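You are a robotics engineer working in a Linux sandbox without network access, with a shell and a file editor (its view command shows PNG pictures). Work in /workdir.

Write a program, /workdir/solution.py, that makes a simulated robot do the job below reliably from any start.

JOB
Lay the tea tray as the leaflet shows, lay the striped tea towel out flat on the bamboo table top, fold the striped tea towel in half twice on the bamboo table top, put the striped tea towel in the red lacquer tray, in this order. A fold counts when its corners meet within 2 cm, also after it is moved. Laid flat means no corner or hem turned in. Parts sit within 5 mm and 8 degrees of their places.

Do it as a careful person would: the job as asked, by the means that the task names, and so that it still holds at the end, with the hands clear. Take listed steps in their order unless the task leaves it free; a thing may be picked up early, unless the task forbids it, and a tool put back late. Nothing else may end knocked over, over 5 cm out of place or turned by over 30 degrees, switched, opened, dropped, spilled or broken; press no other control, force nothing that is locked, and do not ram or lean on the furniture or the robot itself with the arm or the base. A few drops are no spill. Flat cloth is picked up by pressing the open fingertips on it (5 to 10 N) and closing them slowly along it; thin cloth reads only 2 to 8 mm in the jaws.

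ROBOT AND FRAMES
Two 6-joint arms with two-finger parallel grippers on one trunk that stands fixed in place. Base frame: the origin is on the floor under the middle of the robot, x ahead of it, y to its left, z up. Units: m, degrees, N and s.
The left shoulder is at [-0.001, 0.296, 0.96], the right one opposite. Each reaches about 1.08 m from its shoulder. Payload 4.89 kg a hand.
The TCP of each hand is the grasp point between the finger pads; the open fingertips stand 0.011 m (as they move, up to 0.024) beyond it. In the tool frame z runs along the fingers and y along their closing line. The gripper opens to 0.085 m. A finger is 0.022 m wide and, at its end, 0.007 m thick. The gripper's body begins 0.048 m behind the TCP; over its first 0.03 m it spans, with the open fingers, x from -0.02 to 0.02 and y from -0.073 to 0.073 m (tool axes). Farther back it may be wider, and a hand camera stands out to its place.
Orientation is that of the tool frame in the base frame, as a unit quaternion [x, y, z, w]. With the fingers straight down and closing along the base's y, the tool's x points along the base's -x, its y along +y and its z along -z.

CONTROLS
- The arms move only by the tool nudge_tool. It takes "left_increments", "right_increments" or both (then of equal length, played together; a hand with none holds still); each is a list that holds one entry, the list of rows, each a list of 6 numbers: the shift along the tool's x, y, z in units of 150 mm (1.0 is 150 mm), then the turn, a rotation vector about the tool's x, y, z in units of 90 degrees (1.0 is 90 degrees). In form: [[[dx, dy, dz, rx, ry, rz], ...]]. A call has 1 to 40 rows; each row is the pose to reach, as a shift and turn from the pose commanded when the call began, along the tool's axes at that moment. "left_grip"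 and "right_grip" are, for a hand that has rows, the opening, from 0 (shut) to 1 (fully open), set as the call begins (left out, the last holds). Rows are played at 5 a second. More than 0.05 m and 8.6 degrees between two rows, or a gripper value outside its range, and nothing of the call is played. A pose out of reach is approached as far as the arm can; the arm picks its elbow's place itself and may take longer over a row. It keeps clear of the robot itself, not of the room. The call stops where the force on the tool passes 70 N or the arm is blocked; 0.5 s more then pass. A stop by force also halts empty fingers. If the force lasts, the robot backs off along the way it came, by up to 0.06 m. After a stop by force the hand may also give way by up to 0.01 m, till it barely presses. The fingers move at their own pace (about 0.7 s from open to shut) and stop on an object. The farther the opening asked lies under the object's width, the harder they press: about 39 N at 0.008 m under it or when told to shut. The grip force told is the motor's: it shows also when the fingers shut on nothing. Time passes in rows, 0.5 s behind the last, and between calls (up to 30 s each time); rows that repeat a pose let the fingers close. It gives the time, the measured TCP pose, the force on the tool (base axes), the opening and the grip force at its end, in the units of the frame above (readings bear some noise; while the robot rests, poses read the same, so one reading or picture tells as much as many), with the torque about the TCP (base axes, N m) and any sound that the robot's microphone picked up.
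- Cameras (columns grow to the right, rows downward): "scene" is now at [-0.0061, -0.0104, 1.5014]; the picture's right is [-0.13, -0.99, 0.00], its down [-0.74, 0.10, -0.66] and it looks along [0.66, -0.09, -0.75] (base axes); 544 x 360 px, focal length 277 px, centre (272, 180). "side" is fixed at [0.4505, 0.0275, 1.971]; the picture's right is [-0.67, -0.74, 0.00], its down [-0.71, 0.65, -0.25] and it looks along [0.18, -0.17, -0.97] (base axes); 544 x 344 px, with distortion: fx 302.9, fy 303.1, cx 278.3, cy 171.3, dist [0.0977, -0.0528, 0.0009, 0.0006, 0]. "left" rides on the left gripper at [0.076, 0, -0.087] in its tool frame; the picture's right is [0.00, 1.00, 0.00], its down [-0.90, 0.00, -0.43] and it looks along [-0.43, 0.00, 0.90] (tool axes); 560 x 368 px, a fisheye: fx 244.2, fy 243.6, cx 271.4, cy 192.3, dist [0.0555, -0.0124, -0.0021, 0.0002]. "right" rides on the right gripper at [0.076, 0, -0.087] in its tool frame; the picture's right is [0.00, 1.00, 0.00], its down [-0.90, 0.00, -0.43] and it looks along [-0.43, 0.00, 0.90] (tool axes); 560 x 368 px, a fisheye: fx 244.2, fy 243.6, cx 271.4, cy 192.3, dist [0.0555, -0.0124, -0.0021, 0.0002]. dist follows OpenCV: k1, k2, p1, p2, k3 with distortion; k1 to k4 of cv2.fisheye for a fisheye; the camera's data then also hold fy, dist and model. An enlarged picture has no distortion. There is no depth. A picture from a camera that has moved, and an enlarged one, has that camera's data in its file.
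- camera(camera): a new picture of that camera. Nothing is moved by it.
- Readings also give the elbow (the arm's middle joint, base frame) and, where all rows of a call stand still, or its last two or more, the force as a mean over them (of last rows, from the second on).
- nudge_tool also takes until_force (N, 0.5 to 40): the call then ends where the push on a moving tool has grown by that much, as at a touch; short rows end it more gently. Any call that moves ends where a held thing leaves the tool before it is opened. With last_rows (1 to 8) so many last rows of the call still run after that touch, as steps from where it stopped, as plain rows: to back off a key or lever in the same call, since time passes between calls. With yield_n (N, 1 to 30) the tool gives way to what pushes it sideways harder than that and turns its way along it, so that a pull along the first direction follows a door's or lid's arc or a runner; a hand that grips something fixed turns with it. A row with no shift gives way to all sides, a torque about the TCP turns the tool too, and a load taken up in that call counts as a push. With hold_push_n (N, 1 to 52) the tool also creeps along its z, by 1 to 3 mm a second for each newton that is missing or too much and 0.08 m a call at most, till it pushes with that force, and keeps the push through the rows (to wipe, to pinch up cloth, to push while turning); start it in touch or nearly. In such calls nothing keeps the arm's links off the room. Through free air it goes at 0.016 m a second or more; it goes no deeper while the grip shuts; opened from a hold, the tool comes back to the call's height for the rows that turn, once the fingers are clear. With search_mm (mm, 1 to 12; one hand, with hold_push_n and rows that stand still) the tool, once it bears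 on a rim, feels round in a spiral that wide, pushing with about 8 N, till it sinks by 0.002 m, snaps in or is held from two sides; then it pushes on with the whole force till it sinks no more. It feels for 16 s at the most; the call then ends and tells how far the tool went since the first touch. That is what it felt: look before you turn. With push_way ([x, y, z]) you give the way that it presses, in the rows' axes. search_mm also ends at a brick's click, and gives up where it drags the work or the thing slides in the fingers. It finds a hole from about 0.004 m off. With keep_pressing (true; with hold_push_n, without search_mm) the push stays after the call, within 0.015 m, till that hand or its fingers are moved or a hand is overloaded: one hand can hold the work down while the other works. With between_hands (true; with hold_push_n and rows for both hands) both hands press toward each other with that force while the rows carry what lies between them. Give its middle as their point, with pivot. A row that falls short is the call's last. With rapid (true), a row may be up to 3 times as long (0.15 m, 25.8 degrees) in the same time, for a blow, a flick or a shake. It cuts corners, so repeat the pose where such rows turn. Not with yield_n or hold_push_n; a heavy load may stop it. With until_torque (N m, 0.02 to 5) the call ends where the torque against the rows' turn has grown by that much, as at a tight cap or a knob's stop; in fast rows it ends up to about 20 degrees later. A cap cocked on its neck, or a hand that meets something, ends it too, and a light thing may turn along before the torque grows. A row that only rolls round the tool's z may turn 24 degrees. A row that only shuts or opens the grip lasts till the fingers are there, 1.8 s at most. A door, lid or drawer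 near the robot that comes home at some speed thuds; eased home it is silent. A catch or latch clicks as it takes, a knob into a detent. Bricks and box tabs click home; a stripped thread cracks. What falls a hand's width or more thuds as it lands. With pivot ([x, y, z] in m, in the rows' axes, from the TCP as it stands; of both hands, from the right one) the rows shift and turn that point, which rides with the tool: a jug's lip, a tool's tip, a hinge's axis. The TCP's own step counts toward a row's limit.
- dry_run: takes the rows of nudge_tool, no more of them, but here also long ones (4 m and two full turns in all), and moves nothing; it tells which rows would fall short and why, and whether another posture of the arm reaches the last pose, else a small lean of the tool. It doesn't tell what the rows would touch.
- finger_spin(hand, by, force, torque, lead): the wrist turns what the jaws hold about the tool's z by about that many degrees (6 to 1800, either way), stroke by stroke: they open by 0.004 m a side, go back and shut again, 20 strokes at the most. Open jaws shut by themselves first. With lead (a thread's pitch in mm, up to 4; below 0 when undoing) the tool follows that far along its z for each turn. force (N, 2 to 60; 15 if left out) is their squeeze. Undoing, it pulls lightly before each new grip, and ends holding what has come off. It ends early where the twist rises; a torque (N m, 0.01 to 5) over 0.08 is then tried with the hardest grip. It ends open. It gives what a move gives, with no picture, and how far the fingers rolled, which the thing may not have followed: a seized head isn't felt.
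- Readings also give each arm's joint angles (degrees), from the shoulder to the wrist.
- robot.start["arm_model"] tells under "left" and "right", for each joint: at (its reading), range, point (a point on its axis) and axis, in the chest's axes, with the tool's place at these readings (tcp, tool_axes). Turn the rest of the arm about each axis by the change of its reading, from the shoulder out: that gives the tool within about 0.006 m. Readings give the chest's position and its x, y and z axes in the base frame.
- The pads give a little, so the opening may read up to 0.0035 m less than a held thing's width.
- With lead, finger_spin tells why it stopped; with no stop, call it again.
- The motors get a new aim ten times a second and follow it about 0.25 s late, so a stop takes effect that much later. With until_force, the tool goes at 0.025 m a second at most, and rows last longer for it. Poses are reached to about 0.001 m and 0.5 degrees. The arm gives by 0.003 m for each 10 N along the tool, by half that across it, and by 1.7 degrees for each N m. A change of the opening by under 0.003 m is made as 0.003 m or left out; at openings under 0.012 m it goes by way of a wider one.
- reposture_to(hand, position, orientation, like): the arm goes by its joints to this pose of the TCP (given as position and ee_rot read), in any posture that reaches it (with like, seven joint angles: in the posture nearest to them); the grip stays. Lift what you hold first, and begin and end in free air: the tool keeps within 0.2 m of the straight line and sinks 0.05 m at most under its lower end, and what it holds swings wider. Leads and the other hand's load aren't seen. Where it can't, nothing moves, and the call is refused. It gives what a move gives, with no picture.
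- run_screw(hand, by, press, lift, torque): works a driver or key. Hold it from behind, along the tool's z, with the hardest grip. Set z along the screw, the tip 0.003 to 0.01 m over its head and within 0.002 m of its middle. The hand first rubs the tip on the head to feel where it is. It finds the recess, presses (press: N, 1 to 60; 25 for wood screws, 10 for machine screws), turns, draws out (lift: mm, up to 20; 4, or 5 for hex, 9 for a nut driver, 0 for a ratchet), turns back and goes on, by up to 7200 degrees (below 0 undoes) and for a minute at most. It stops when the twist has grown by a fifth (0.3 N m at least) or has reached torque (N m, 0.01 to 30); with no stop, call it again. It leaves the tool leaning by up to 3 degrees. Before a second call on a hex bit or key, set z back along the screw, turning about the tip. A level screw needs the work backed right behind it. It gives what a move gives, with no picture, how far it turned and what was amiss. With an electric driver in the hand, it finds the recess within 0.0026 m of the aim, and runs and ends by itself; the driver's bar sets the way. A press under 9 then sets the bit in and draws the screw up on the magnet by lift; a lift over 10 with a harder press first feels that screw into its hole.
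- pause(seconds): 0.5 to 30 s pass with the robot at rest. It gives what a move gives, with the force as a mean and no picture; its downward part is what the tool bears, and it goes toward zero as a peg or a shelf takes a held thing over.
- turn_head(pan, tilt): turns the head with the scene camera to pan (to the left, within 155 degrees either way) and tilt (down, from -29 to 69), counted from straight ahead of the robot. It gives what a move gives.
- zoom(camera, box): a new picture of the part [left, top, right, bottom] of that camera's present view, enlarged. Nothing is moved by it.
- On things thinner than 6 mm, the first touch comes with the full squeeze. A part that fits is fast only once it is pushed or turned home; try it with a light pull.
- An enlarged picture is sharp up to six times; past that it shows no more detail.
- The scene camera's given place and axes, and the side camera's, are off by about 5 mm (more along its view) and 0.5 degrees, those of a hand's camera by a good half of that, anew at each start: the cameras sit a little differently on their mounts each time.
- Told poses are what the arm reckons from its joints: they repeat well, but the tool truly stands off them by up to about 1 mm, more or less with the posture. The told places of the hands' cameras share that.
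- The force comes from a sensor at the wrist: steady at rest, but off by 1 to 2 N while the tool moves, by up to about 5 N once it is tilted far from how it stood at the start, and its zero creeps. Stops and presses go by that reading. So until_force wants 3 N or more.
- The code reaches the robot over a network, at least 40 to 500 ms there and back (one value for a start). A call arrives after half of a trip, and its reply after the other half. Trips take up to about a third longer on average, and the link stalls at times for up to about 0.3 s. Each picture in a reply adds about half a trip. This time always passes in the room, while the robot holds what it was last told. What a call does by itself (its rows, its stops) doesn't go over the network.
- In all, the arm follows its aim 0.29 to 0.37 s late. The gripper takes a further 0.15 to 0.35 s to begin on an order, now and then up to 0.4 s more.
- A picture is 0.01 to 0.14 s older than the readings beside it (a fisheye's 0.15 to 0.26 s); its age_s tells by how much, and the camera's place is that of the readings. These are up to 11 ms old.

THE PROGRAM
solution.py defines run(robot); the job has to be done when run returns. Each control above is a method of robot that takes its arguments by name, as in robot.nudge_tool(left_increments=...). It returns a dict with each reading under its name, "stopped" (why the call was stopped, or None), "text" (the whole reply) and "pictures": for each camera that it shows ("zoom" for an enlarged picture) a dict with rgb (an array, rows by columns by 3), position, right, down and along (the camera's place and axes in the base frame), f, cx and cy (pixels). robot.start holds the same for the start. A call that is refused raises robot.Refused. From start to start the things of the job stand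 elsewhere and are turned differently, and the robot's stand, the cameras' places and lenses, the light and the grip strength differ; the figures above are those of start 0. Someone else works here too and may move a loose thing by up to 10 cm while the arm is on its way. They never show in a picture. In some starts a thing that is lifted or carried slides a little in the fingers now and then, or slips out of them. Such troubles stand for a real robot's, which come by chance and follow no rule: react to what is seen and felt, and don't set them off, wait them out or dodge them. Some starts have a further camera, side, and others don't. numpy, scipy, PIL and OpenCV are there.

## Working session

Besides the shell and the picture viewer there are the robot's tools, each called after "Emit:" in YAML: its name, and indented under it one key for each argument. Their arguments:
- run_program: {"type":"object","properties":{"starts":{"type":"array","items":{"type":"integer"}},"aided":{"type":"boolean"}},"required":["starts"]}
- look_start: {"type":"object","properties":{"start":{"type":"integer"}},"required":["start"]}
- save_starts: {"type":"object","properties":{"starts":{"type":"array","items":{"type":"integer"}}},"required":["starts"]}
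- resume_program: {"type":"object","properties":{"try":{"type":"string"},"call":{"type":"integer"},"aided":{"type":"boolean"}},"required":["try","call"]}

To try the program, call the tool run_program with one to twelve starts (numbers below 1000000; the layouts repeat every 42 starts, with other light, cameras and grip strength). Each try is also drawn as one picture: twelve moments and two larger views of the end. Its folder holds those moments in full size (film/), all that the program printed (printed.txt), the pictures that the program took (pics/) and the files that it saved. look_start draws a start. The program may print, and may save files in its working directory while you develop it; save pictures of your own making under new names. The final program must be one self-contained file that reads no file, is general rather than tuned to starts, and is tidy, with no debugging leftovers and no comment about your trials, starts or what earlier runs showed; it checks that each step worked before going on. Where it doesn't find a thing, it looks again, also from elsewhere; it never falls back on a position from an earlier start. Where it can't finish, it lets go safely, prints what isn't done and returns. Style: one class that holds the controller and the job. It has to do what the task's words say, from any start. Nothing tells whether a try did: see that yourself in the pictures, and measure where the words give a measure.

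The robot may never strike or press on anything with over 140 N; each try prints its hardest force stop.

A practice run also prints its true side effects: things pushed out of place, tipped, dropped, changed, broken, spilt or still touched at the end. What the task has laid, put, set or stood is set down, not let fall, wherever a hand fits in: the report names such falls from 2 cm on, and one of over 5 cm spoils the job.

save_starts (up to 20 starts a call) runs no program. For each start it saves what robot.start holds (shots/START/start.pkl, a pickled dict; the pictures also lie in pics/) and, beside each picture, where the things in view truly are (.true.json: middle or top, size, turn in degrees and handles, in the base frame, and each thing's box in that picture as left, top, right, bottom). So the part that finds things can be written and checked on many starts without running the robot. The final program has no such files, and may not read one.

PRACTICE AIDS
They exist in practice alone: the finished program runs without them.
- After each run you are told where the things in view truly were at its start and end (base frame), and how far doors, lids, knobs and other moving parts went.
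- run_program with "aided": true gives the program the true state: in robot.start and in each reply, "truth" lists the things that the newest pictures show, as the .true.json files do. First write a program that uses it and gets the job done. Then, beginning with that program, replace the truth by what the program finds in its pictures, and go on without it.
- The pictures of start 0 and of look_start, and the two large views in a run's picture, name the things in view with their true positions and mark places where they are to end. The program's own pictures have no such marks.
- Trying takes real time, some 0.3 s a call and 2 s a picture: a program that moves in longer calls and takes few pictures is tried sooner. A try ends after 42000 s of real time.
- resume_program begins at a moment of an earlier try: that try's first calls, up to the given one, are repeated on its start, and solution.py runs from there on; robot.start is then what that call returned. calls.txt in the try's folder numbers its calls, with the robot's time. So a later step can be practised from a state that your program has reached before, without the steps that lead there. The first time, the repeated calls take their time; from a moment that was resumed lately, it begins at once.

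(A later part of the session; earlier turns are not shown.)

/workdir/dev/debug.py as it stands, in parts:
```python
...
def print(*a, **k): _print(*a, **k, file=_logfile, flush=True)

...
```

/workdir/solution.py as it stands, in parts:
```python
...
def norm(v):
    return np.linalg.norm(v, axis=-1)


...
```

```bash
cd /workdir; cat > dev/v096.py <<'EOF'
import numpy as np
D={ # tea tray, pot(+yaw), lid, cups, towel corners, red tray(+yaw), towel middle
609:((.634,-.535),(.634,-.593,-90),(.635,-.593),[(.66,-.487),(.6,-.518),(.602,-.456)],[[0.649,0.14,0.748],[0.647,0.138,0.746],[0.646,0.149,0.752],[0.648,0.146,0.751]],(.555,.069,-98),(.567,.072)),
591:((.684,-.485),(.685,-.543,-90),(.685,-.543),[(.71,-.438),(.651,-.469),(.65,-.405)],[[0.611,0.209,0.745],[0.605,0.212,0.748],[0.618,0.216,0.749],[0.609,0.217,0.751]],(.545,.129,-88),(.544,.13)),
612:((.684,-.435),(.686,-.492,-90),(.687,-.492),[(.652,-.419),(.652,-.355),(.71,-.388)],[[0.6,0.268,0.745],[0.602,0.271,0.75],[0.603,0.277,0.753],[0.599,0.273,0.759]],(.528,.185,-88),(.538,.185)),
593:((.834,-.534),(.833,-.594,-90),(.833,-.594),[(.801,-.518),(.801,-.455),(.86,-.488)],[[0.877,0.132,0.745],[0.874,0.134,0.751],[0.881,0.129,0.752],[0.875,0.131,0.753]],(.781,.077,-109),(.787,.071)),
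605:((.834,-.485),(.834,-.543,-90),(.835,-.543),[(.801,-.468),(.86,-.437),(.802,-.406)],[[0.885,0.215,0.75],[0.879,0.213,0.748],[0.883,0.214,0.759],[0.884,0.215,0.752]],(.793,.146,-102),(.8,.145)),
615:((.734,-.535),(.735,-.594,-90),(.736,-.593),[(.701,-.519),(.701,-.455),(.76,-.489)],[[0.758,0.162,0.748],[0.757,0.165,0.751],[0.762,0.169,0.753],[0.756,0.172,0.755]],(.666,.101,-99),(.676,.096)),
621:((.734,-.435),(.735,-.493,-91),(.736,-.494),[(.699,-.356),(.76,-.387),(.7,-.417)],[[0.794,0.236,0.745],[0.791,0.238,0.746],[0.798,0.243,0.747],[0.79,0.244,0.75]],(.705,.17,-99),(.711,.17)),
624:((.734,-.435),(.734,-.493,-90),(.733,-.493),[(.759,-.387),(.699,-.357),(.699,-.419)],[[0.729,0.243,0.753],[0.729,0.243,0.748],[0.729,0.236,0.747],[0.723,0.235,0.745]],(.628,.187,-110),(.632,.188)),
627:((.734,-.435),(.733,-.493,-90),(.734,-.494),[(.703,-.357),(.759,-.386),(.7,-.416)],[[0.679,0.247,0.756],[0.677,0.248,0.755],[0.688,0.245,0.747],[0.683,0.24,0.745]],(.622,.151,-84),(.623,.154)),
629:((.734,-.435),(.734,-.494,-90),(.736,-.493),[(.701,-.417),(.702,-.357),(.761,-.387)],[[0.726,0.278,0.745],[0.721,0.279,0.751],[0.726,0.286,0.754],[0.723,0.284,0.755]],(.688,.178,-70),(.693,.179)),
602:((.784,-.485),(.783,-.542,-91),(.782,-.542),[(.751,-.467),(.75,-.406),(.809,-.438)],[[0.839,0.189,0.745],[0.836,0.191,0.746],[0.841,0.194,0.747],[0.834,0.193,0.75]],(.759,.112,-93),(.764,.113)),
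597:((.734,-.435),(.734,-.493,-90),(.733,-.493),[(.701,-.418),(.759,-.386),(.7,-.355)],[[0.785,0.267,0.747],[0.78,0.264,0.745],[0.778,0.273,0.756],[0.778,0.278,0.748]],(.696,.198,-98),(.702,.196))}
R=np.array([(-0.0565,0),(0.0495,-0.026),(0.018,0.0335),(0.0805,0.0335)])-(.0017,0); R=np.c_[-R[:,1],R[:,0]]
n=lambda v:np.linalg.norm(v,axis=-1)
for k,(t,p,l,c,C,r,m) in D.items():
    P=np.array(t)+R; C=np.array(C); a=np.radians(r[2]+90); loc=(C[:,:2]-r[:2])@np.array([[np.cos(a),-np.sin(a)],[np.sin(a),np.cos(a)]])
    print(k,'pot %.1f lid %.1f cups %.1f | corners %.0f | inside rim %.0f'%(1e3*n(P[0]-p[:2]),1e3*n(P[0]-l),1e3*n(np.array(c)[:,None]-P[1:]).min(1).max(),1e3*n(C[:,None]-C).max(),1e3*((.1225,.1075)-abs(loc)).min()))
EOF
python3 dev/v096.py; ls runs/096_start609/film | head -20; python3 - <<'EOF'
from PIL import Image
im=Image.open('/workdir/runs/096_start609/film.png'); print(im.size)
EOF
```

```text
609 pot 0.2 lid 1.0 cups 1.5 | corners 13 | inside rim 16
591 pot 1.0 lid 1.0 cups 1.3 | corners 14 | inside rim 22
612 pot 2.3 lid 3.2 cups 1.9 | corners 15 | inside rim 18
593 pot 2.1 lid 2.1 cups 1.8 | corners 9 | inside rim 23
605 pot 0.2 lid 1.0 cups 1.5 | corners 12 | inside rim 21
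615 pot 1.3 lid 2.0 cups 1.8 | corners 12 | inside rim 23
621 pot 1.0 lid 2.2 cups 1.8 | corners 10 | inside rim 21
624 pot 0.2 lid 1.0 cups 1.7 | corners 13 | inside rim 20
627 pot 1.0 lid 0.8 cups 2.7 | corners 14 | inside rim 17
629 pot 0.8 lid 2.0 cups 1.8 | corners 12 | inside rim 19
602 pot 1.6 lid 2.3 cups 1.8 | corners 8 | inside rim 21
597 pot 0.2 lid 1.0 cups 1.6 | corners 14 | inside rim 17
00_0s.png
01_49s.png
02_98s.png
03_164s.png
04_272s.png
05_424s.png
06_685s.png
07_853s.png
08_1051s.png
09_1300s.png
10_1603s.png
11_1888s.png
(1280, 1000)
```

View /workdir/runs/096_start609/film.png

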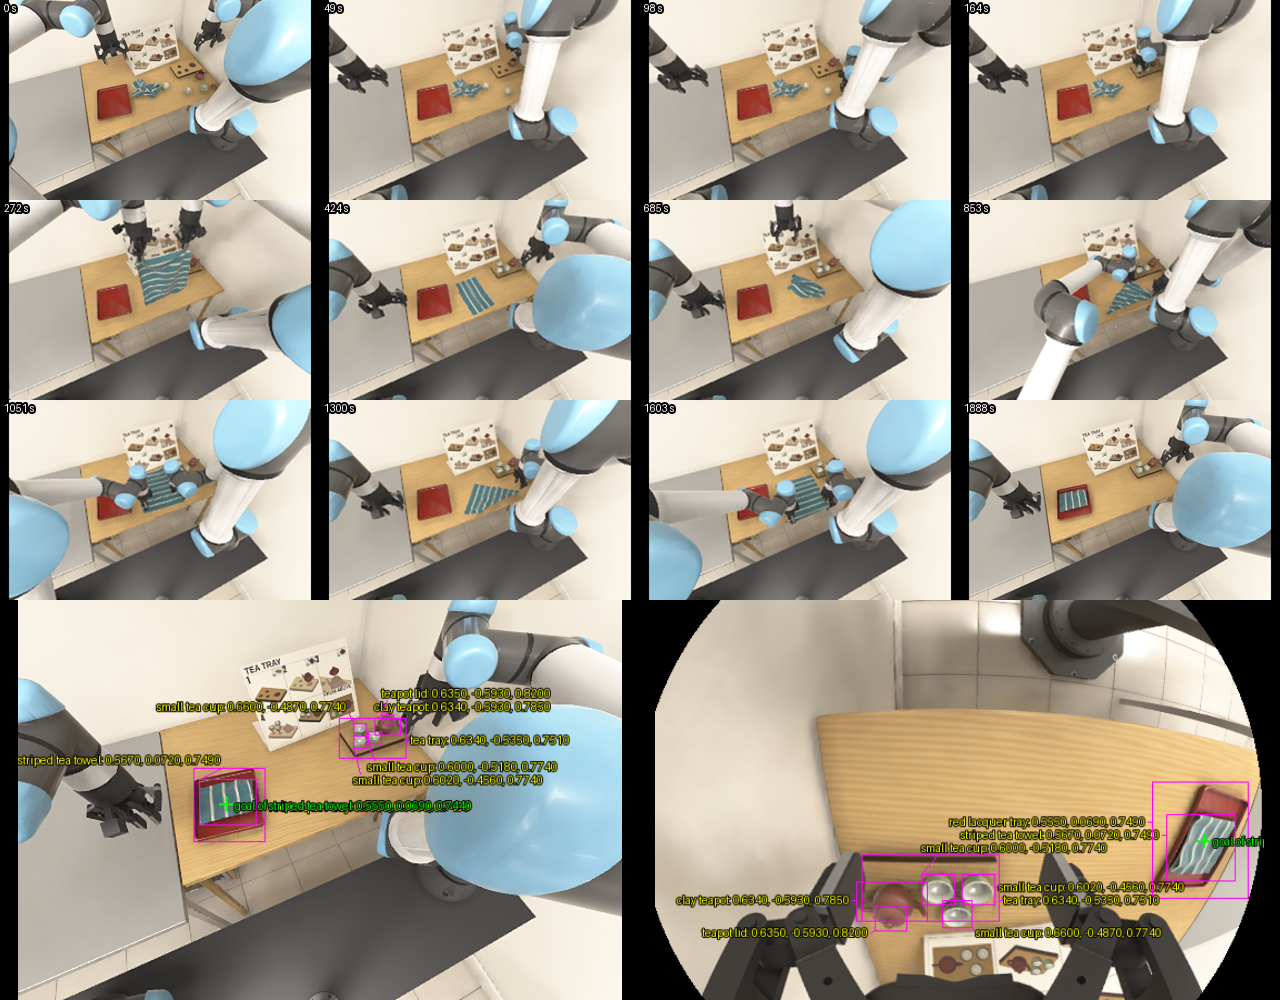

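```bash
cd /workdir && cmp solution.py solution_096.py && echo same && wc -l solution.py && python3 -m py_compile solution.py && echo compiles && grep -nE "open\(|pickle|truth|imwrite|\.save\(|np\.load|json" solution.py; ls runs | tail -30; cat dev/v096.py
```

```text
same
1842 solution.py
compiles
413:    """Where a part stands that is seen at a foot on the table, if in truth it stands that much higher."""
713:def lies_open(view):
1498:        ends = edge_ends(view, -X if drawn or turn_over else X) if lies_open(view) else None
091_start405
091_start531
091_start551
091_start86
092_start33
093_start253
093_start267
093_start300
093_start33
093_start378
093_start427
093_start436
093_start441
093_start531
093_start551
093_start565
093_start86
095_start441
096_start591
096_start593
096_start597
096_start602
096_start605
096_start609
096_start612
096_start615
096_start621
096_start624
096_start627
096_start629
import numpy as np
D={ # tea tray, pot(+yaw), lid, cups, towel corners, red tray(+yaw), towel middle
609:((.634,-.535),(.634,-.593,-90),(.635,-.593),[(.66,-.487),(.6,-.518),(.602,-.456)],[[0.649,0.14,0.748],[0.647,0.138,0.746],[0.646,0.149,0.752],[0.648,0.146,0.751]],(.555,.069,-98),(.567,.072)),
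591:((.684,-.485),(.685,-.543,-90),(.685,-.543),[(.71,-.438),(.651,-.469),(.65,-.405)],[[0.611,0.209,0.745],[0.605,0.212,0.748],[0.618,0.216,0.749],[0.609,0.217,0.751]],(.545,.129,-88),(.544,.13)),
612:((.684,-.435),(.686,-.492,-90),(.687,-.492),[(.652,-.419),(.652,-.355),(.71,-.388)],[[0.6,0.268,0.745],[0.602,0.271,0.75],[0.603,0.277,0.753],[0.599,0.273,0.759]],(.528,.185,-88),(.538,.185)),
593:((.834,-.534),(.833,-.594,-90),(.833,-.594),[(.801,-.518),(.801,-.455),(.86,-.488)],[[0.877,0.132,0.745],[0.874,0.134,0.751],[0.881,0.129,0.752],[0.875,0.131,0.753]],(.781,.077,-109),(.787,.071)),
605:((.834,-.485),(.834,-.543,-90),(.835,-.543),[(.801,-.468),(.86,-.437),(.802,-.406)],[[0.885,0.215,0.75],[0.879,0.213,0.748],[0.883,0.214,0.759],[0.884,0.215,0.752]],(.793,.146,-102),(.8,.145)),
615:((.734,-.535),(.735,-.594,-90),(.736,-.593),[(.701,-.519),(.701,-.455),(.76,-.489)],[[0.758,0.162,0.748],[0.757,0.165,0.751],[0.762,0.169,0.753],[0.756,0.172,0.755]],(.666,.101,-99),(.676,.096)),
621:((.734,-.435),(.735,-.493,-91),(.736,-.494),[(.699,-.356),(.76,-.387),(.7,-.417)],[[0.794,0.236,0.745],[0.791,0.238,0.746],[0.798,0.243,0.747],[0.79,0.244,0.75]],(.705,.17,-99),(.711,.17)),
624:((.734,-.435),(.734,-.493,-90),(.733,-.493),[(.759,-.387),(.699,-.357),(.699,-.419)],[[0.729,0.243,0.753],[0.729,0.243,0.748],[0.729,0.236,0.747],[0.723,0.235,0.745]],(.628,.187,-110),(.632,.188)),
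627:((.734,-.435),(.733,-.493,-90),(.734,-.494),[(.703,-.357),(.759,-.386),(.7,-.416)],[[0.679,0.247,0.756],[0.677,0.248,0.755],[0.688,0.245,0.747],[0.683,0.24,0.745]],(.622,.151,-84),(.623,.154)),
629:((.734,-.435),(.734,-.494,-90),(.736,-.493),[(.701,-.417),(.702,-.357),(.761,-.387)],[[0.726,0.278,0.745],[0.721,0.279,0.751],[0.726,0.286,0.754],[0.723,0.284,0.755]],(.688,.178,-70),(.693,.179)),
602:((.784,-.485),(.783,-.542,-91),(.782,-.542),[(.751,-.467),(.75,-.406),(.809,-.438)],[[0.839,0.189,0.745],[0.836,0.191,0.746],[0.841,0.194,0.747],[0.834,0.193,0.75]],(.759,.112,-93),(.764,.113)),
597:((.734,-.435),(.734,-.493,-90),(.733,-.493),[(.701,-.418),(.759,-.386),(.7,-.355)],[[0.785,0.267,0.747],[0.78,0.264,0.745],[0.778,0.273,0.756],[0.778,0.278,0.748]],(.696,.198,-98),(.702,.196))}
R=np.array([(-0.0565,0),(0.0495,-0.026),(0.018,0.0335),(0.0805,0.0335)])-(.0017,0); R=np.c_[-R[:,1],R[:,0]]
n=lambda v:np.linalg.norm(v,axis=-1)
for k,(t,p,l,c,C,r,m) in D.items():
    P=np.array(t)+R; C=np.array(C); a=np.radians(r[2]+90); loc=(C[:,:2]-r[:2])@np.array([[np.cos(a),-np.sin(a)],[np.sin(a),np.cos(a)]])
    print(k,'pot %.1f lid %.1f cups %.1f | corners %.0f | inside rim %.0f'%(1e3*n(P[0]-p[:2]),1e3*n(P[0]-l),1e3*n(np.array(c)[:,None]-P[1:]).min(1).max(),1e3*n(C[:,None]-C).max(),1e3*((.1225,.1075)-abs(loc)).min()))
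```

```bash
cd /workdir && for d in runs/096_*; do echo "== $d"; ls $d | tr '\n' ' '; echo; cat $d/printed.txt | cut -c1-220 | tail -15; done; python3 dev/v096.py 2>&1 | tail -60
```

```text
== runs/096_start591
calls.txt film film.png pics printed.txt solution.py 
== runs/096_start593
calls.txt film film.png pics printed.txt solution.py 
== runs/096_start597
calls.txt film film.png pics printed.txt solution.py 
Taking the towel anew: the towel came to lie untidily in the tray.
== runs/096_start602
calls.txt film film.png pics printed.txt solution.py 
== runs/096_start605
calls.txt film film.png pics printed.txt solution.py 
== runs/096_start609
calls.txt film film.png pics printed.txt solution.py 
Taking the towel anew: the fold came out uneven.
Taking the towel anew: the towel's edge lies where the hands can't get at it.
Taking the towel anew: the towel's edge lies where the hands can't get at it.
== runs/096_start612
calls.txt film film.png pics printed.txt solution.py 
== runs/096_start615
calls.txt film film.png pics printed.txt solution.py 
Taking the towel anew: the fold came out uneven.
== runs/096_start621
calls.txt film film.png pics printed.txt solution.py 
== runs/096_start624
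calls.txt film film.png pics printed.txt solution.py 
== runs/096_start627
calls.txt film film.png pics printed.txt solution.py 
Taking the towel anew: the towel's end could not be taken at the table's edge.
== runs/096_start629
calls.txt film film.png pics printed.txt solution.py 
609 pot 0.2 lid 1.0 cups 1.5 | corners 13 | inside rim 16
591 pot 1.0 lid 1.0 cups 1.3 | corners 14 | inside rim 22
612 pot 2.3 lid 3.2 cups 1.9 | corners 15 | inside rim 18
593 pot 2.1 lid 2.1 cups 1.8 | corners 9 | inside rim 23
605 pot 0.2 lid 1.0 cups 1.5 | corners 12 | inside rim 21
615 pot 1.3 lid 2.0 cups 1.8 | corners 12 | inside rim 23
621 pot 1.0 lid 2.2 cups 1.8 | corners 10 | inside rim 21
624 pot 0.2 lid 1.0 cups 1.7 | corners 13 | inside rim 20
627 pot 1.0 lid 0.8 cups 2.7 | corners 14 | inside rim 17
629 pot 0.8 lid 2.0 cups 1.8 | corners 12 | inside rim 19
602 pot 1.6 lid 2.3 cups 1.8 | corners 8 | inside rim 21
597 pot 0.2 lid 1.0 cups 1.6 | corners 14 | inside rim 17
```

```bash
cd /workdir && ls runs/096_start591/film; python3 -c "
from PIL import Image
import glob
for f in sorted(glob.glob('runs/096_start591/film/*'))+['runs/096_start591/film.png']:
    print(f, Image.open(f).size)
"; ls runs/096_start591/pics | wc -l; ls runs/096_start591/pics | tail -12; tail -5 runs/096_start591/calls.txt | cut -c1-200
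```

```text
00_0s.png
01_24s.png
02_61s.png
03_85s.png
04_108s.png
05_140s.png
06_206s.png
07_265s.png
08_329s.png
09_413s.png
10_578s.png
11_656s.png
runs/096_start591/film/00_0s.png (640, 400)
runs/096_start591/film/01_24s.png (640, 400)
runs/096_start591/film/02_61s.png (640, 400)
runs/096_start591/film/03_85s.png (640, 400)
runs/096_start591/film/04_108s.png (640, 400)
runs/096_start591/film/05_140s.png (640, 400)
runs/096_start591/film/06_206s.png (640, 400)
runs/096_start591/film/07_265s.png (640, 400)
runs/096_start591/film/08_329s.png (640, 400)
runs/096_start591/film/09_413s.png (640, 400)
runs/096_start591/film/10_578s.png (640, 400)
runs/096_start591/film/11_656s.png (640, 400)
runs/096_start591/film.png (1280, 1000)
108
300_zoom.json
300_zoom.png
302_zoom.json
302_zoom.png
319_zoom.json
319_zoom.png
321_right.json
321_right.png
323_zoom.json
323_zoom.png
325_zoom.json
325_zoom.png
274 649.2 s nudge_tool
275 649.2 s zoom
276 652.6 s nudge_tool
277 652.6 s zoom
278 655.7 s nudge_tool
```

View /workdir/runs/096_start605/film.png

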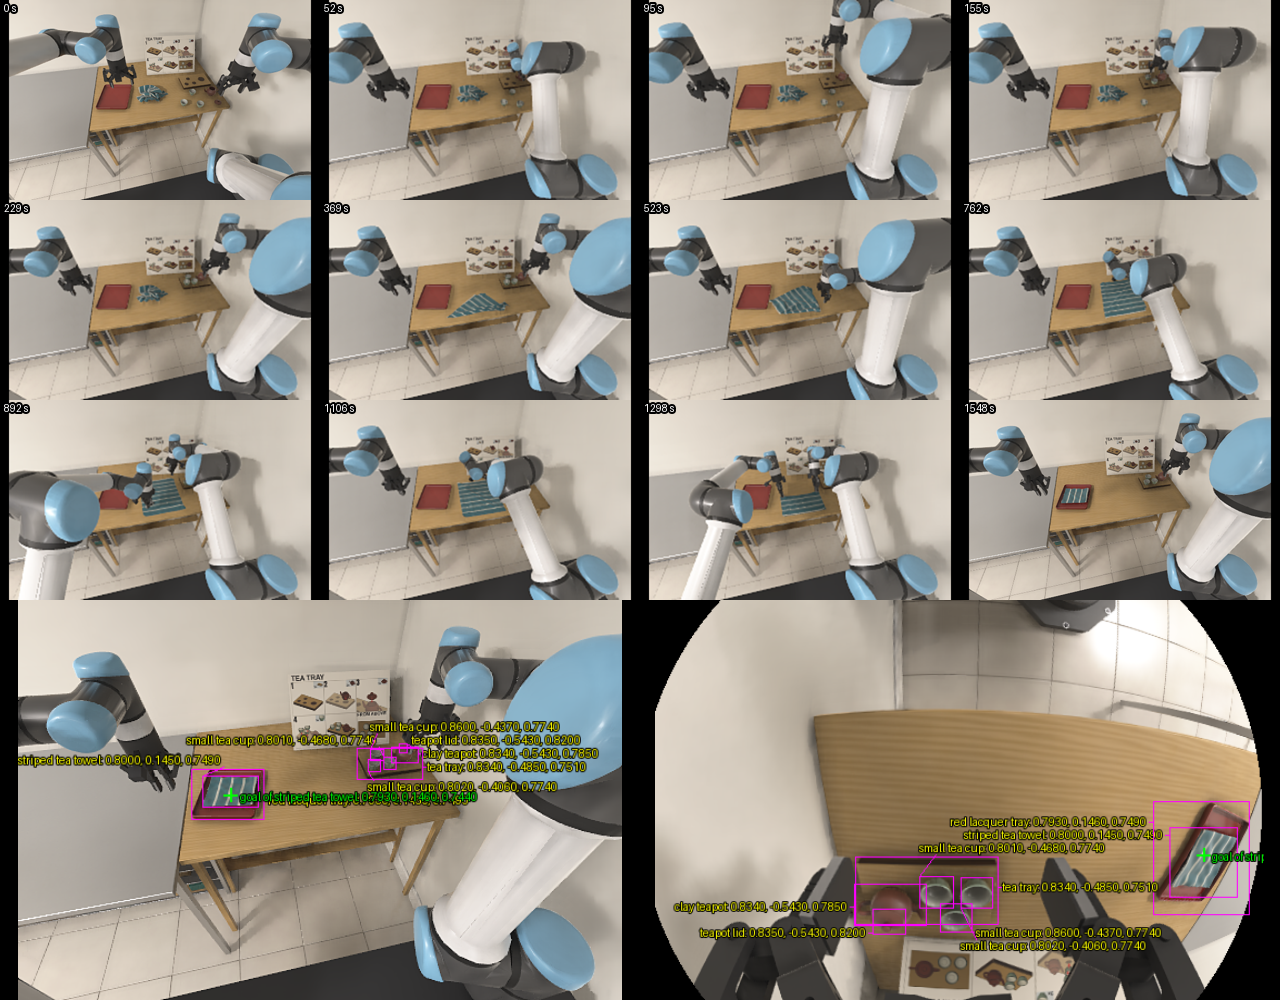

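```bash
cd /workdir && python3 -c "
from PIL import Image, ImageDraw
import glob, os
ds=sorted(glob.glob('runs/096_*'))
M=Image.new('RGB',(4*420,3*300))
E=Image.new('RGB',(4*448,3*280))
for i,d in enumerate(ds):
    z=sorted(glob.glob(d+'/pics/*_zoom.png'),key=lambda p:int(os.path.basename(p).split('_')[0]))[-1]
    im=Image.open(z).convert('RGB'); im.thumbnail((420,300)); ImageDraw.Draw(im).text((4,4),d[-3:],fill='yellow')
    M.paste(im,(i%4*420,i//4*300))
    f=sorted(glob.glob(d+'/film/*'))[-1]
    im=Image.open(f).convert('RGB').resize((448,280)); ImageDraw.Draw(im).text((4,4),d[-3:]+' '+os.path.basename(f),fill='yellow')
    E.paste(im,(i%4*448,i//4*280))
M.save('dev/end096_zoom.png'); E.save('dev/end096_scene.png')
"
```

```text
(no output)
```

View /workdir/dev/end096_zoom.png

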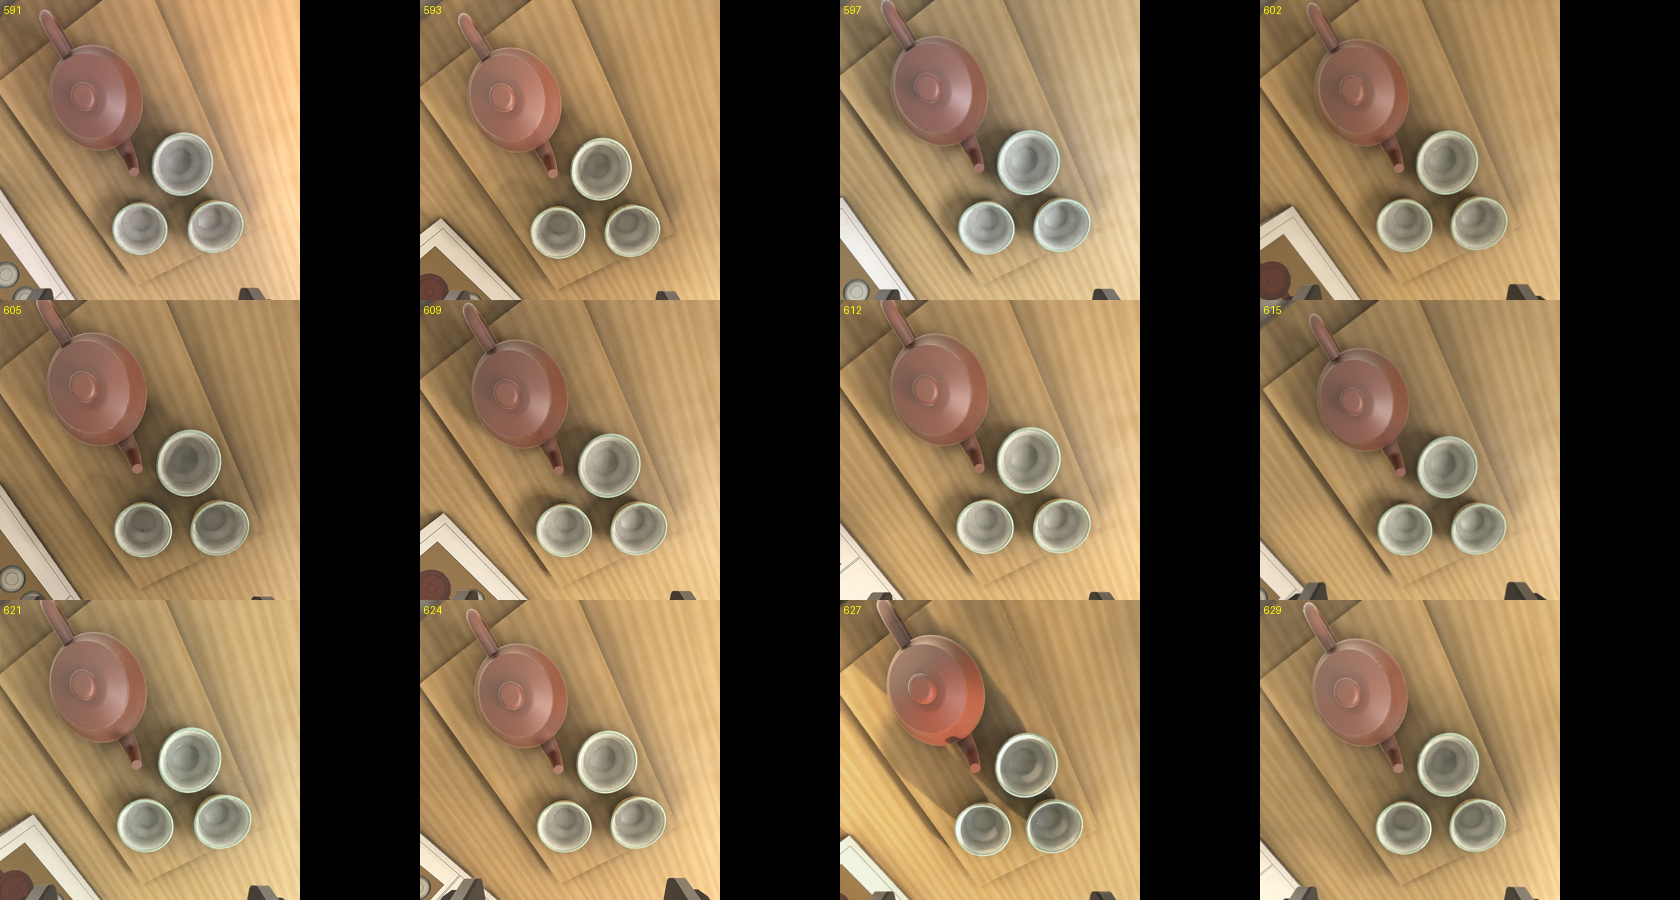

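View /workdir/dev/end096_scene.png

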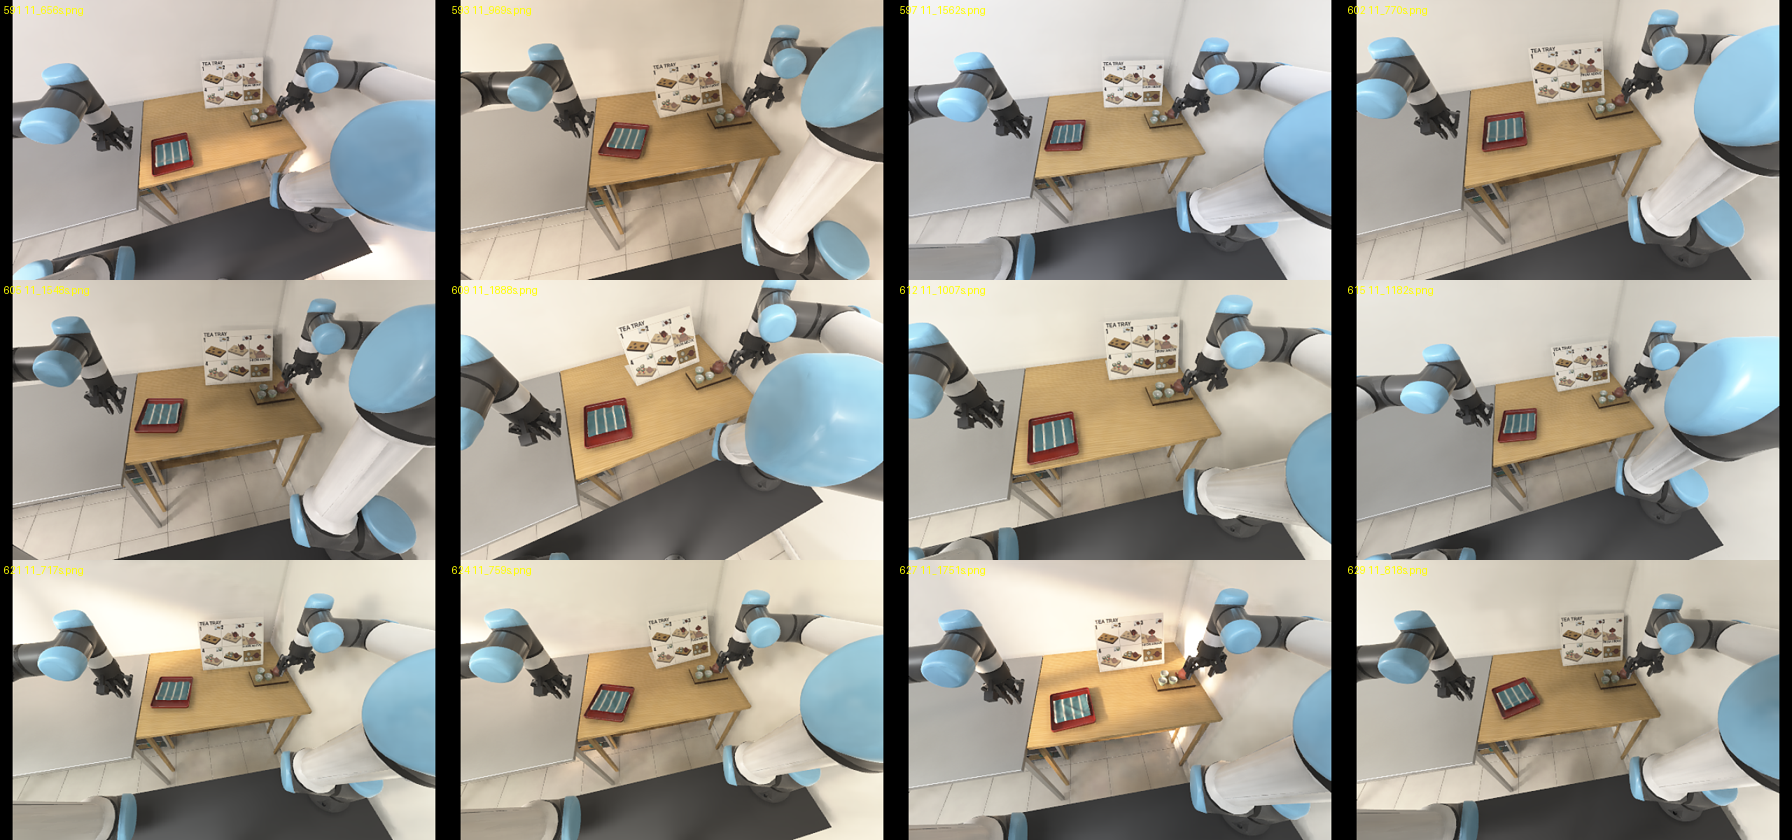

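```bash
cd /workdir && ls dev | tr '\n' ' '; echo; ls runs/096_start591/pics/*.png | xargs -n1 basename | tr '\n' ' '; echo; cat runs/096_start591/pics/300_zoom.json; echo; grep -n "def " solution.py | sed -n '60,200p'
```

```text
arm.py base.py blob.py blobs.py cl0.py cor.py debug.py e1.py e10.py e11.py e12.py e13.py e14.py e15.py e16.py e17.py e18.py e19.py e2.py e20.py e21.py e22.py e23.py e24.py e25.py e26.py e27.py e28.py e29.py e3.py e30.py e31.py e32.py e33.py e34.py e35.py e36.py e37.py e38.py e39.py e4.py e40.py e41.py e5.py e6.py e7.py e8.py e9.py ed.py end096_scene.png end096_zoom.png f1.py f2.py f3.py f4.py f5.py f6.py f7.py f8.py f9.py fake.py fold2.npy fold2.pkl fold2b.npy fs.py hooks.py last.sh lg.sh lk.py lk2.py mk.sh montage.py old_cloth_012.py old_cloth_013.py old_cloth_025.py old_cloth_031.py p_tmp.py pk.py q_rows.pkl st2.txt sum.py sv.py sv2.py t1.py t10.py t100.py t101.py t102.py t103.py t104.py t105.py t106.py t107.py t108.py t109.py t11.py t110.py t111.py t12.py t13.py t14.py t15.py t16.py t17.py t18.py t19.py t2.py t20.py t21.py t22.py t23.py t24.py t25.py t26.py t27.py t28.py t29.py t3.py t30.py t31.py t32.py t33.py t34.py t35.py t36.py t37.py t38.py t39.py t4.py t40.py t41.py t42.py t43.py t44.py t45.py t46.py t47.py t48.py t49.py t5.py t50.py t51.py t52.py t53.py t54.py t55.py t56.py t57.py t58.py t59.py t6.py t60.py t61.py t62.py t63.py t64.py t65.py t66.py t67.py t68.py t69.py t7.py t70.py t71.py t72.py t73.py t74.py t75.py t76.py t77.py t78.py t79.py t8.py t80.py t81.py t82.py t83.py t84.py t85.py t86.py t9.py t90.py t91.py t92.py t93.py t94.py t95.py t96.py t97.py t98.py t99.py util.py v096.py 
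000_left.png 000_right.png 000_scene.png 000_side.png 003_right.png 005_right.png 008_zoom.png 011_zoom.png 013_zoom.png 016_zoom.png 018_right.png 021_zoom.png 024_zoom.png 036_zoom.png 039_right.png 041_zoom.png 044_zoom.png 056_zoom.png 059_right.png 061_zoom.png 064_zoom.png 076_zoom.png 078_right.png 081_zoom.png 083_zoom.png 095_zoom.png 097_right.png 099_zoom.png 102_zoom.png 112_zoom.png 115_right.png 117_zoom.png 119_zoom.png 123_zoom.png 132_zoom.png 148_zoom.png 163_zoom.png 186_zoom.png 189_zoom.png 201_zoom.png 203_zoom.png 217_zoom.png 228_zoom.png 239_zoom.png 256_zoom.png 268_zoom.png 279_zoom.png 290_zoom.png 300_zoom.png 302_zoom.png 319_zoom.png 321_right.png 323_zoom.png 325_zoom.png 
{"position": [0.5379, -0.15, 1.2084], "right": [0.0007, 1.0, -0.0006], "down": [0.9043, -0.0004, 0.4269], "along": [0.4269, -0.0009, -0.9043], "f": 341.8, "cx": 280.8, "cy": 395.4, "age_s": 0.207}
576:def map_points():
580:def map_height(heights, points):
586:def widened(heights, by):
590:def hold_pose(kind, foot, yaw, tilt, higher=0.0):
600:def stripe_pale(tone):
605:def towel_view(pic, centre, half, front, back=np.inf, height=0.002):
618:def covered(view):
623:def extent(view):
628:def outline(view):
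641:def stripe_edges(view, inside):
647:def stripe_heading(view, centre, radius):
653:def rucked(view):
660:def find_tips(view):
681:def end_of(view, line, way):
688:def plain_length(view, start, way):
695:def short_edges(view):
713:def lies_open(view):
719:def edge_ends(view, way):
732:def fit_sheet(view):
753:def lies_as(view, size, slack=0.016, blunt=0.013, over=(0.012, 0.012)):
762:def corner_gaps(view, sheet):
767:def reach_beyond(pic, corner, back):
775:def side_distances(points, corners):
782:def find_red_tray(pic, centre):
795:def depth_in(red_tray, points):
804:    def __init__(self, robot):
820:    def call(self, name, **arguments):
826:    def frame(self, hand):
829:    def at(self, hand):
832:    def tip(self, hand):
836:    def opening(self, hand):
839:    def joints(self, hand):
842:    def posture(self, hand, p):
849:    def gap_between(self, poses):
855:    def wall_room(self, hand, p, opening=OPEN):
867:    def possible(self, hand, p, opening=OPEN, margin=WALL_MARGIN):
871:    def leaned(self, hand, spot, yaw=0.0, lean=(0.0, 0.0), opening=OPEN, elbow=np.inf):
881:    def move(self, paths, speed=0.22, turn=38.0, grip=None, hold=0, **options):
896:    def play(self, rows, grip=None, **options):
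918:    def go(self, hand, *path, **how):
921:    def shifted(self, hand, by):
924:    def set_grip(self, hands, opening, **how):
929:    def look(self, hand, at=None, radius=None):
942:    def arm_blocks(self, hand):
949:    def zoom_box(self, hand, at, radius):
960:    def off_wall(self, hand, p, opening=OPEN):
969:    def in_reach(self, hand, p):
975:    def route(self, hand, target, height=TRAVEL):
981:    def travel(self, targets, height=TRAVEL, **how):
986:    def find_workplace(self):
1009:    def view_tray(self, tray, yaw, height=0.15):
1014:    def overview(self, attempt=0):
1021:    def sightings(self, pic):
1024:    def loose_parts(self, pic):
1037:    def over_tea_tray(self, points):
1040:    def fixtures(self, loose=()):
1051:    def height_map(self, pic, without):
1065:    def lay_tea_tray(self):
1081:    def set_part(self, slot, wide, attempt):
1090:    def put_part_down(self):
1096:    def inspect_tray(self, rough):
1113:    def place(self, slot):
1116:    def locate(self, slot, wide, attempt):
1136:    def spout_heading(self, pic, foot):
1146:    def sits(self, slot, pic=None):
1161:    def plan_transfer(self, kind, foot, spout, heights, place, turn):
1169:            def fits(p):
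1190:    def plan_stopover(self, kind, foot, spout, heights, turn):
1203:    def transfer(self, slot, foot, spout, heights):
1221:    def take_part(self, kind, foot, take):
1235:    def holds(self, kind):
1238:    def carry_part(self, kind, reach, put, goal, heights):
1265:    def set_part_down(self, kind, put):
1278:    def lower_part(self, aim, rise):
1287:    def rest(self, hand):
1292:    def look_down(self, centre, height, radius):
1299:    def survey(self):
1308:    def find_red_tray(self):
1319:    def obstacles(self):
1326:    def pinch_pose(self, hand, spot, ridge, yaw=0.0, tilt=0.0, opening=PINCH, askew=0):
1342:    def corner_pose(self, hand, tip, along, inward, yaw):
1350:    def end_pose(self, hand, tip, inward, yaw):
1354:    def can_take(self, poses):
1357:    def hover(self, poses, opening):
1362:    def press(self, poses, force, **how):
1366:    def lift_off(self, hands, by=0.05 * Z, speed=0.1):
1369:    def ease_off(self, hands):
1374:    def let_go(self, hands):
1378:    def pinch(self, poses, opening=PINCH):
1398:    def holding(self, layers=1):
1401:    def carry(self, paths, speed=0.2, **how):
1408:    def side_by_side(self, track, span, yaws):
1411:    def hang_taut(self, spot, longest, yaws):
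1422:    def put_towel_down(self):
1440:    def recover(self, trouble):
1449:    def spread_towel(self, lying):
1475:    def seeming_jut(self, corner):
1482:    def put_leaflet_back(self, view):
1494:    def open_further(self, view, done, turn_over):
1526:    def take_outermost(self, view, way, inset):
1539:    def take_top_layer(self, view):
1547:    def take_ends(self, view, slant):
1564:    def lay_doubled(self):
1575:    def take_short_edge(self, view):
1587:    def take_edge(self, ends):
1596:    def draw_over_edge(self, yaws):
1604:    def lay_flat(self, yaws):
1620:    def stroke_out(self, sheet, k, length, folded=False):
1639:    def first_fold(self, sheet):
1656:    def slide(self, spot, yaw, track):
1672:    def turn_to_edge(self, sheet, size, sense, side):
1689:    def jutting(self, size, lengths):
1695:    def scoop_poses(self, hand, widest, side, best, leaning, lower=-1):
1711:    def feel_edge(self):
1722:    def scoop(self, corners, widest, layers):
1737:    def second_fold(self, sheet, skew):
1759:    def slip_off(self, hands, by):
1764:    def folded(self, size, **tolerances):
1770:    def put_in_tray(self, sheet):
1789:    def settle_in_tray(self):
1807:    def put_towel_away(self):
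1821:    def work(self):
1841:def run(robot):
```

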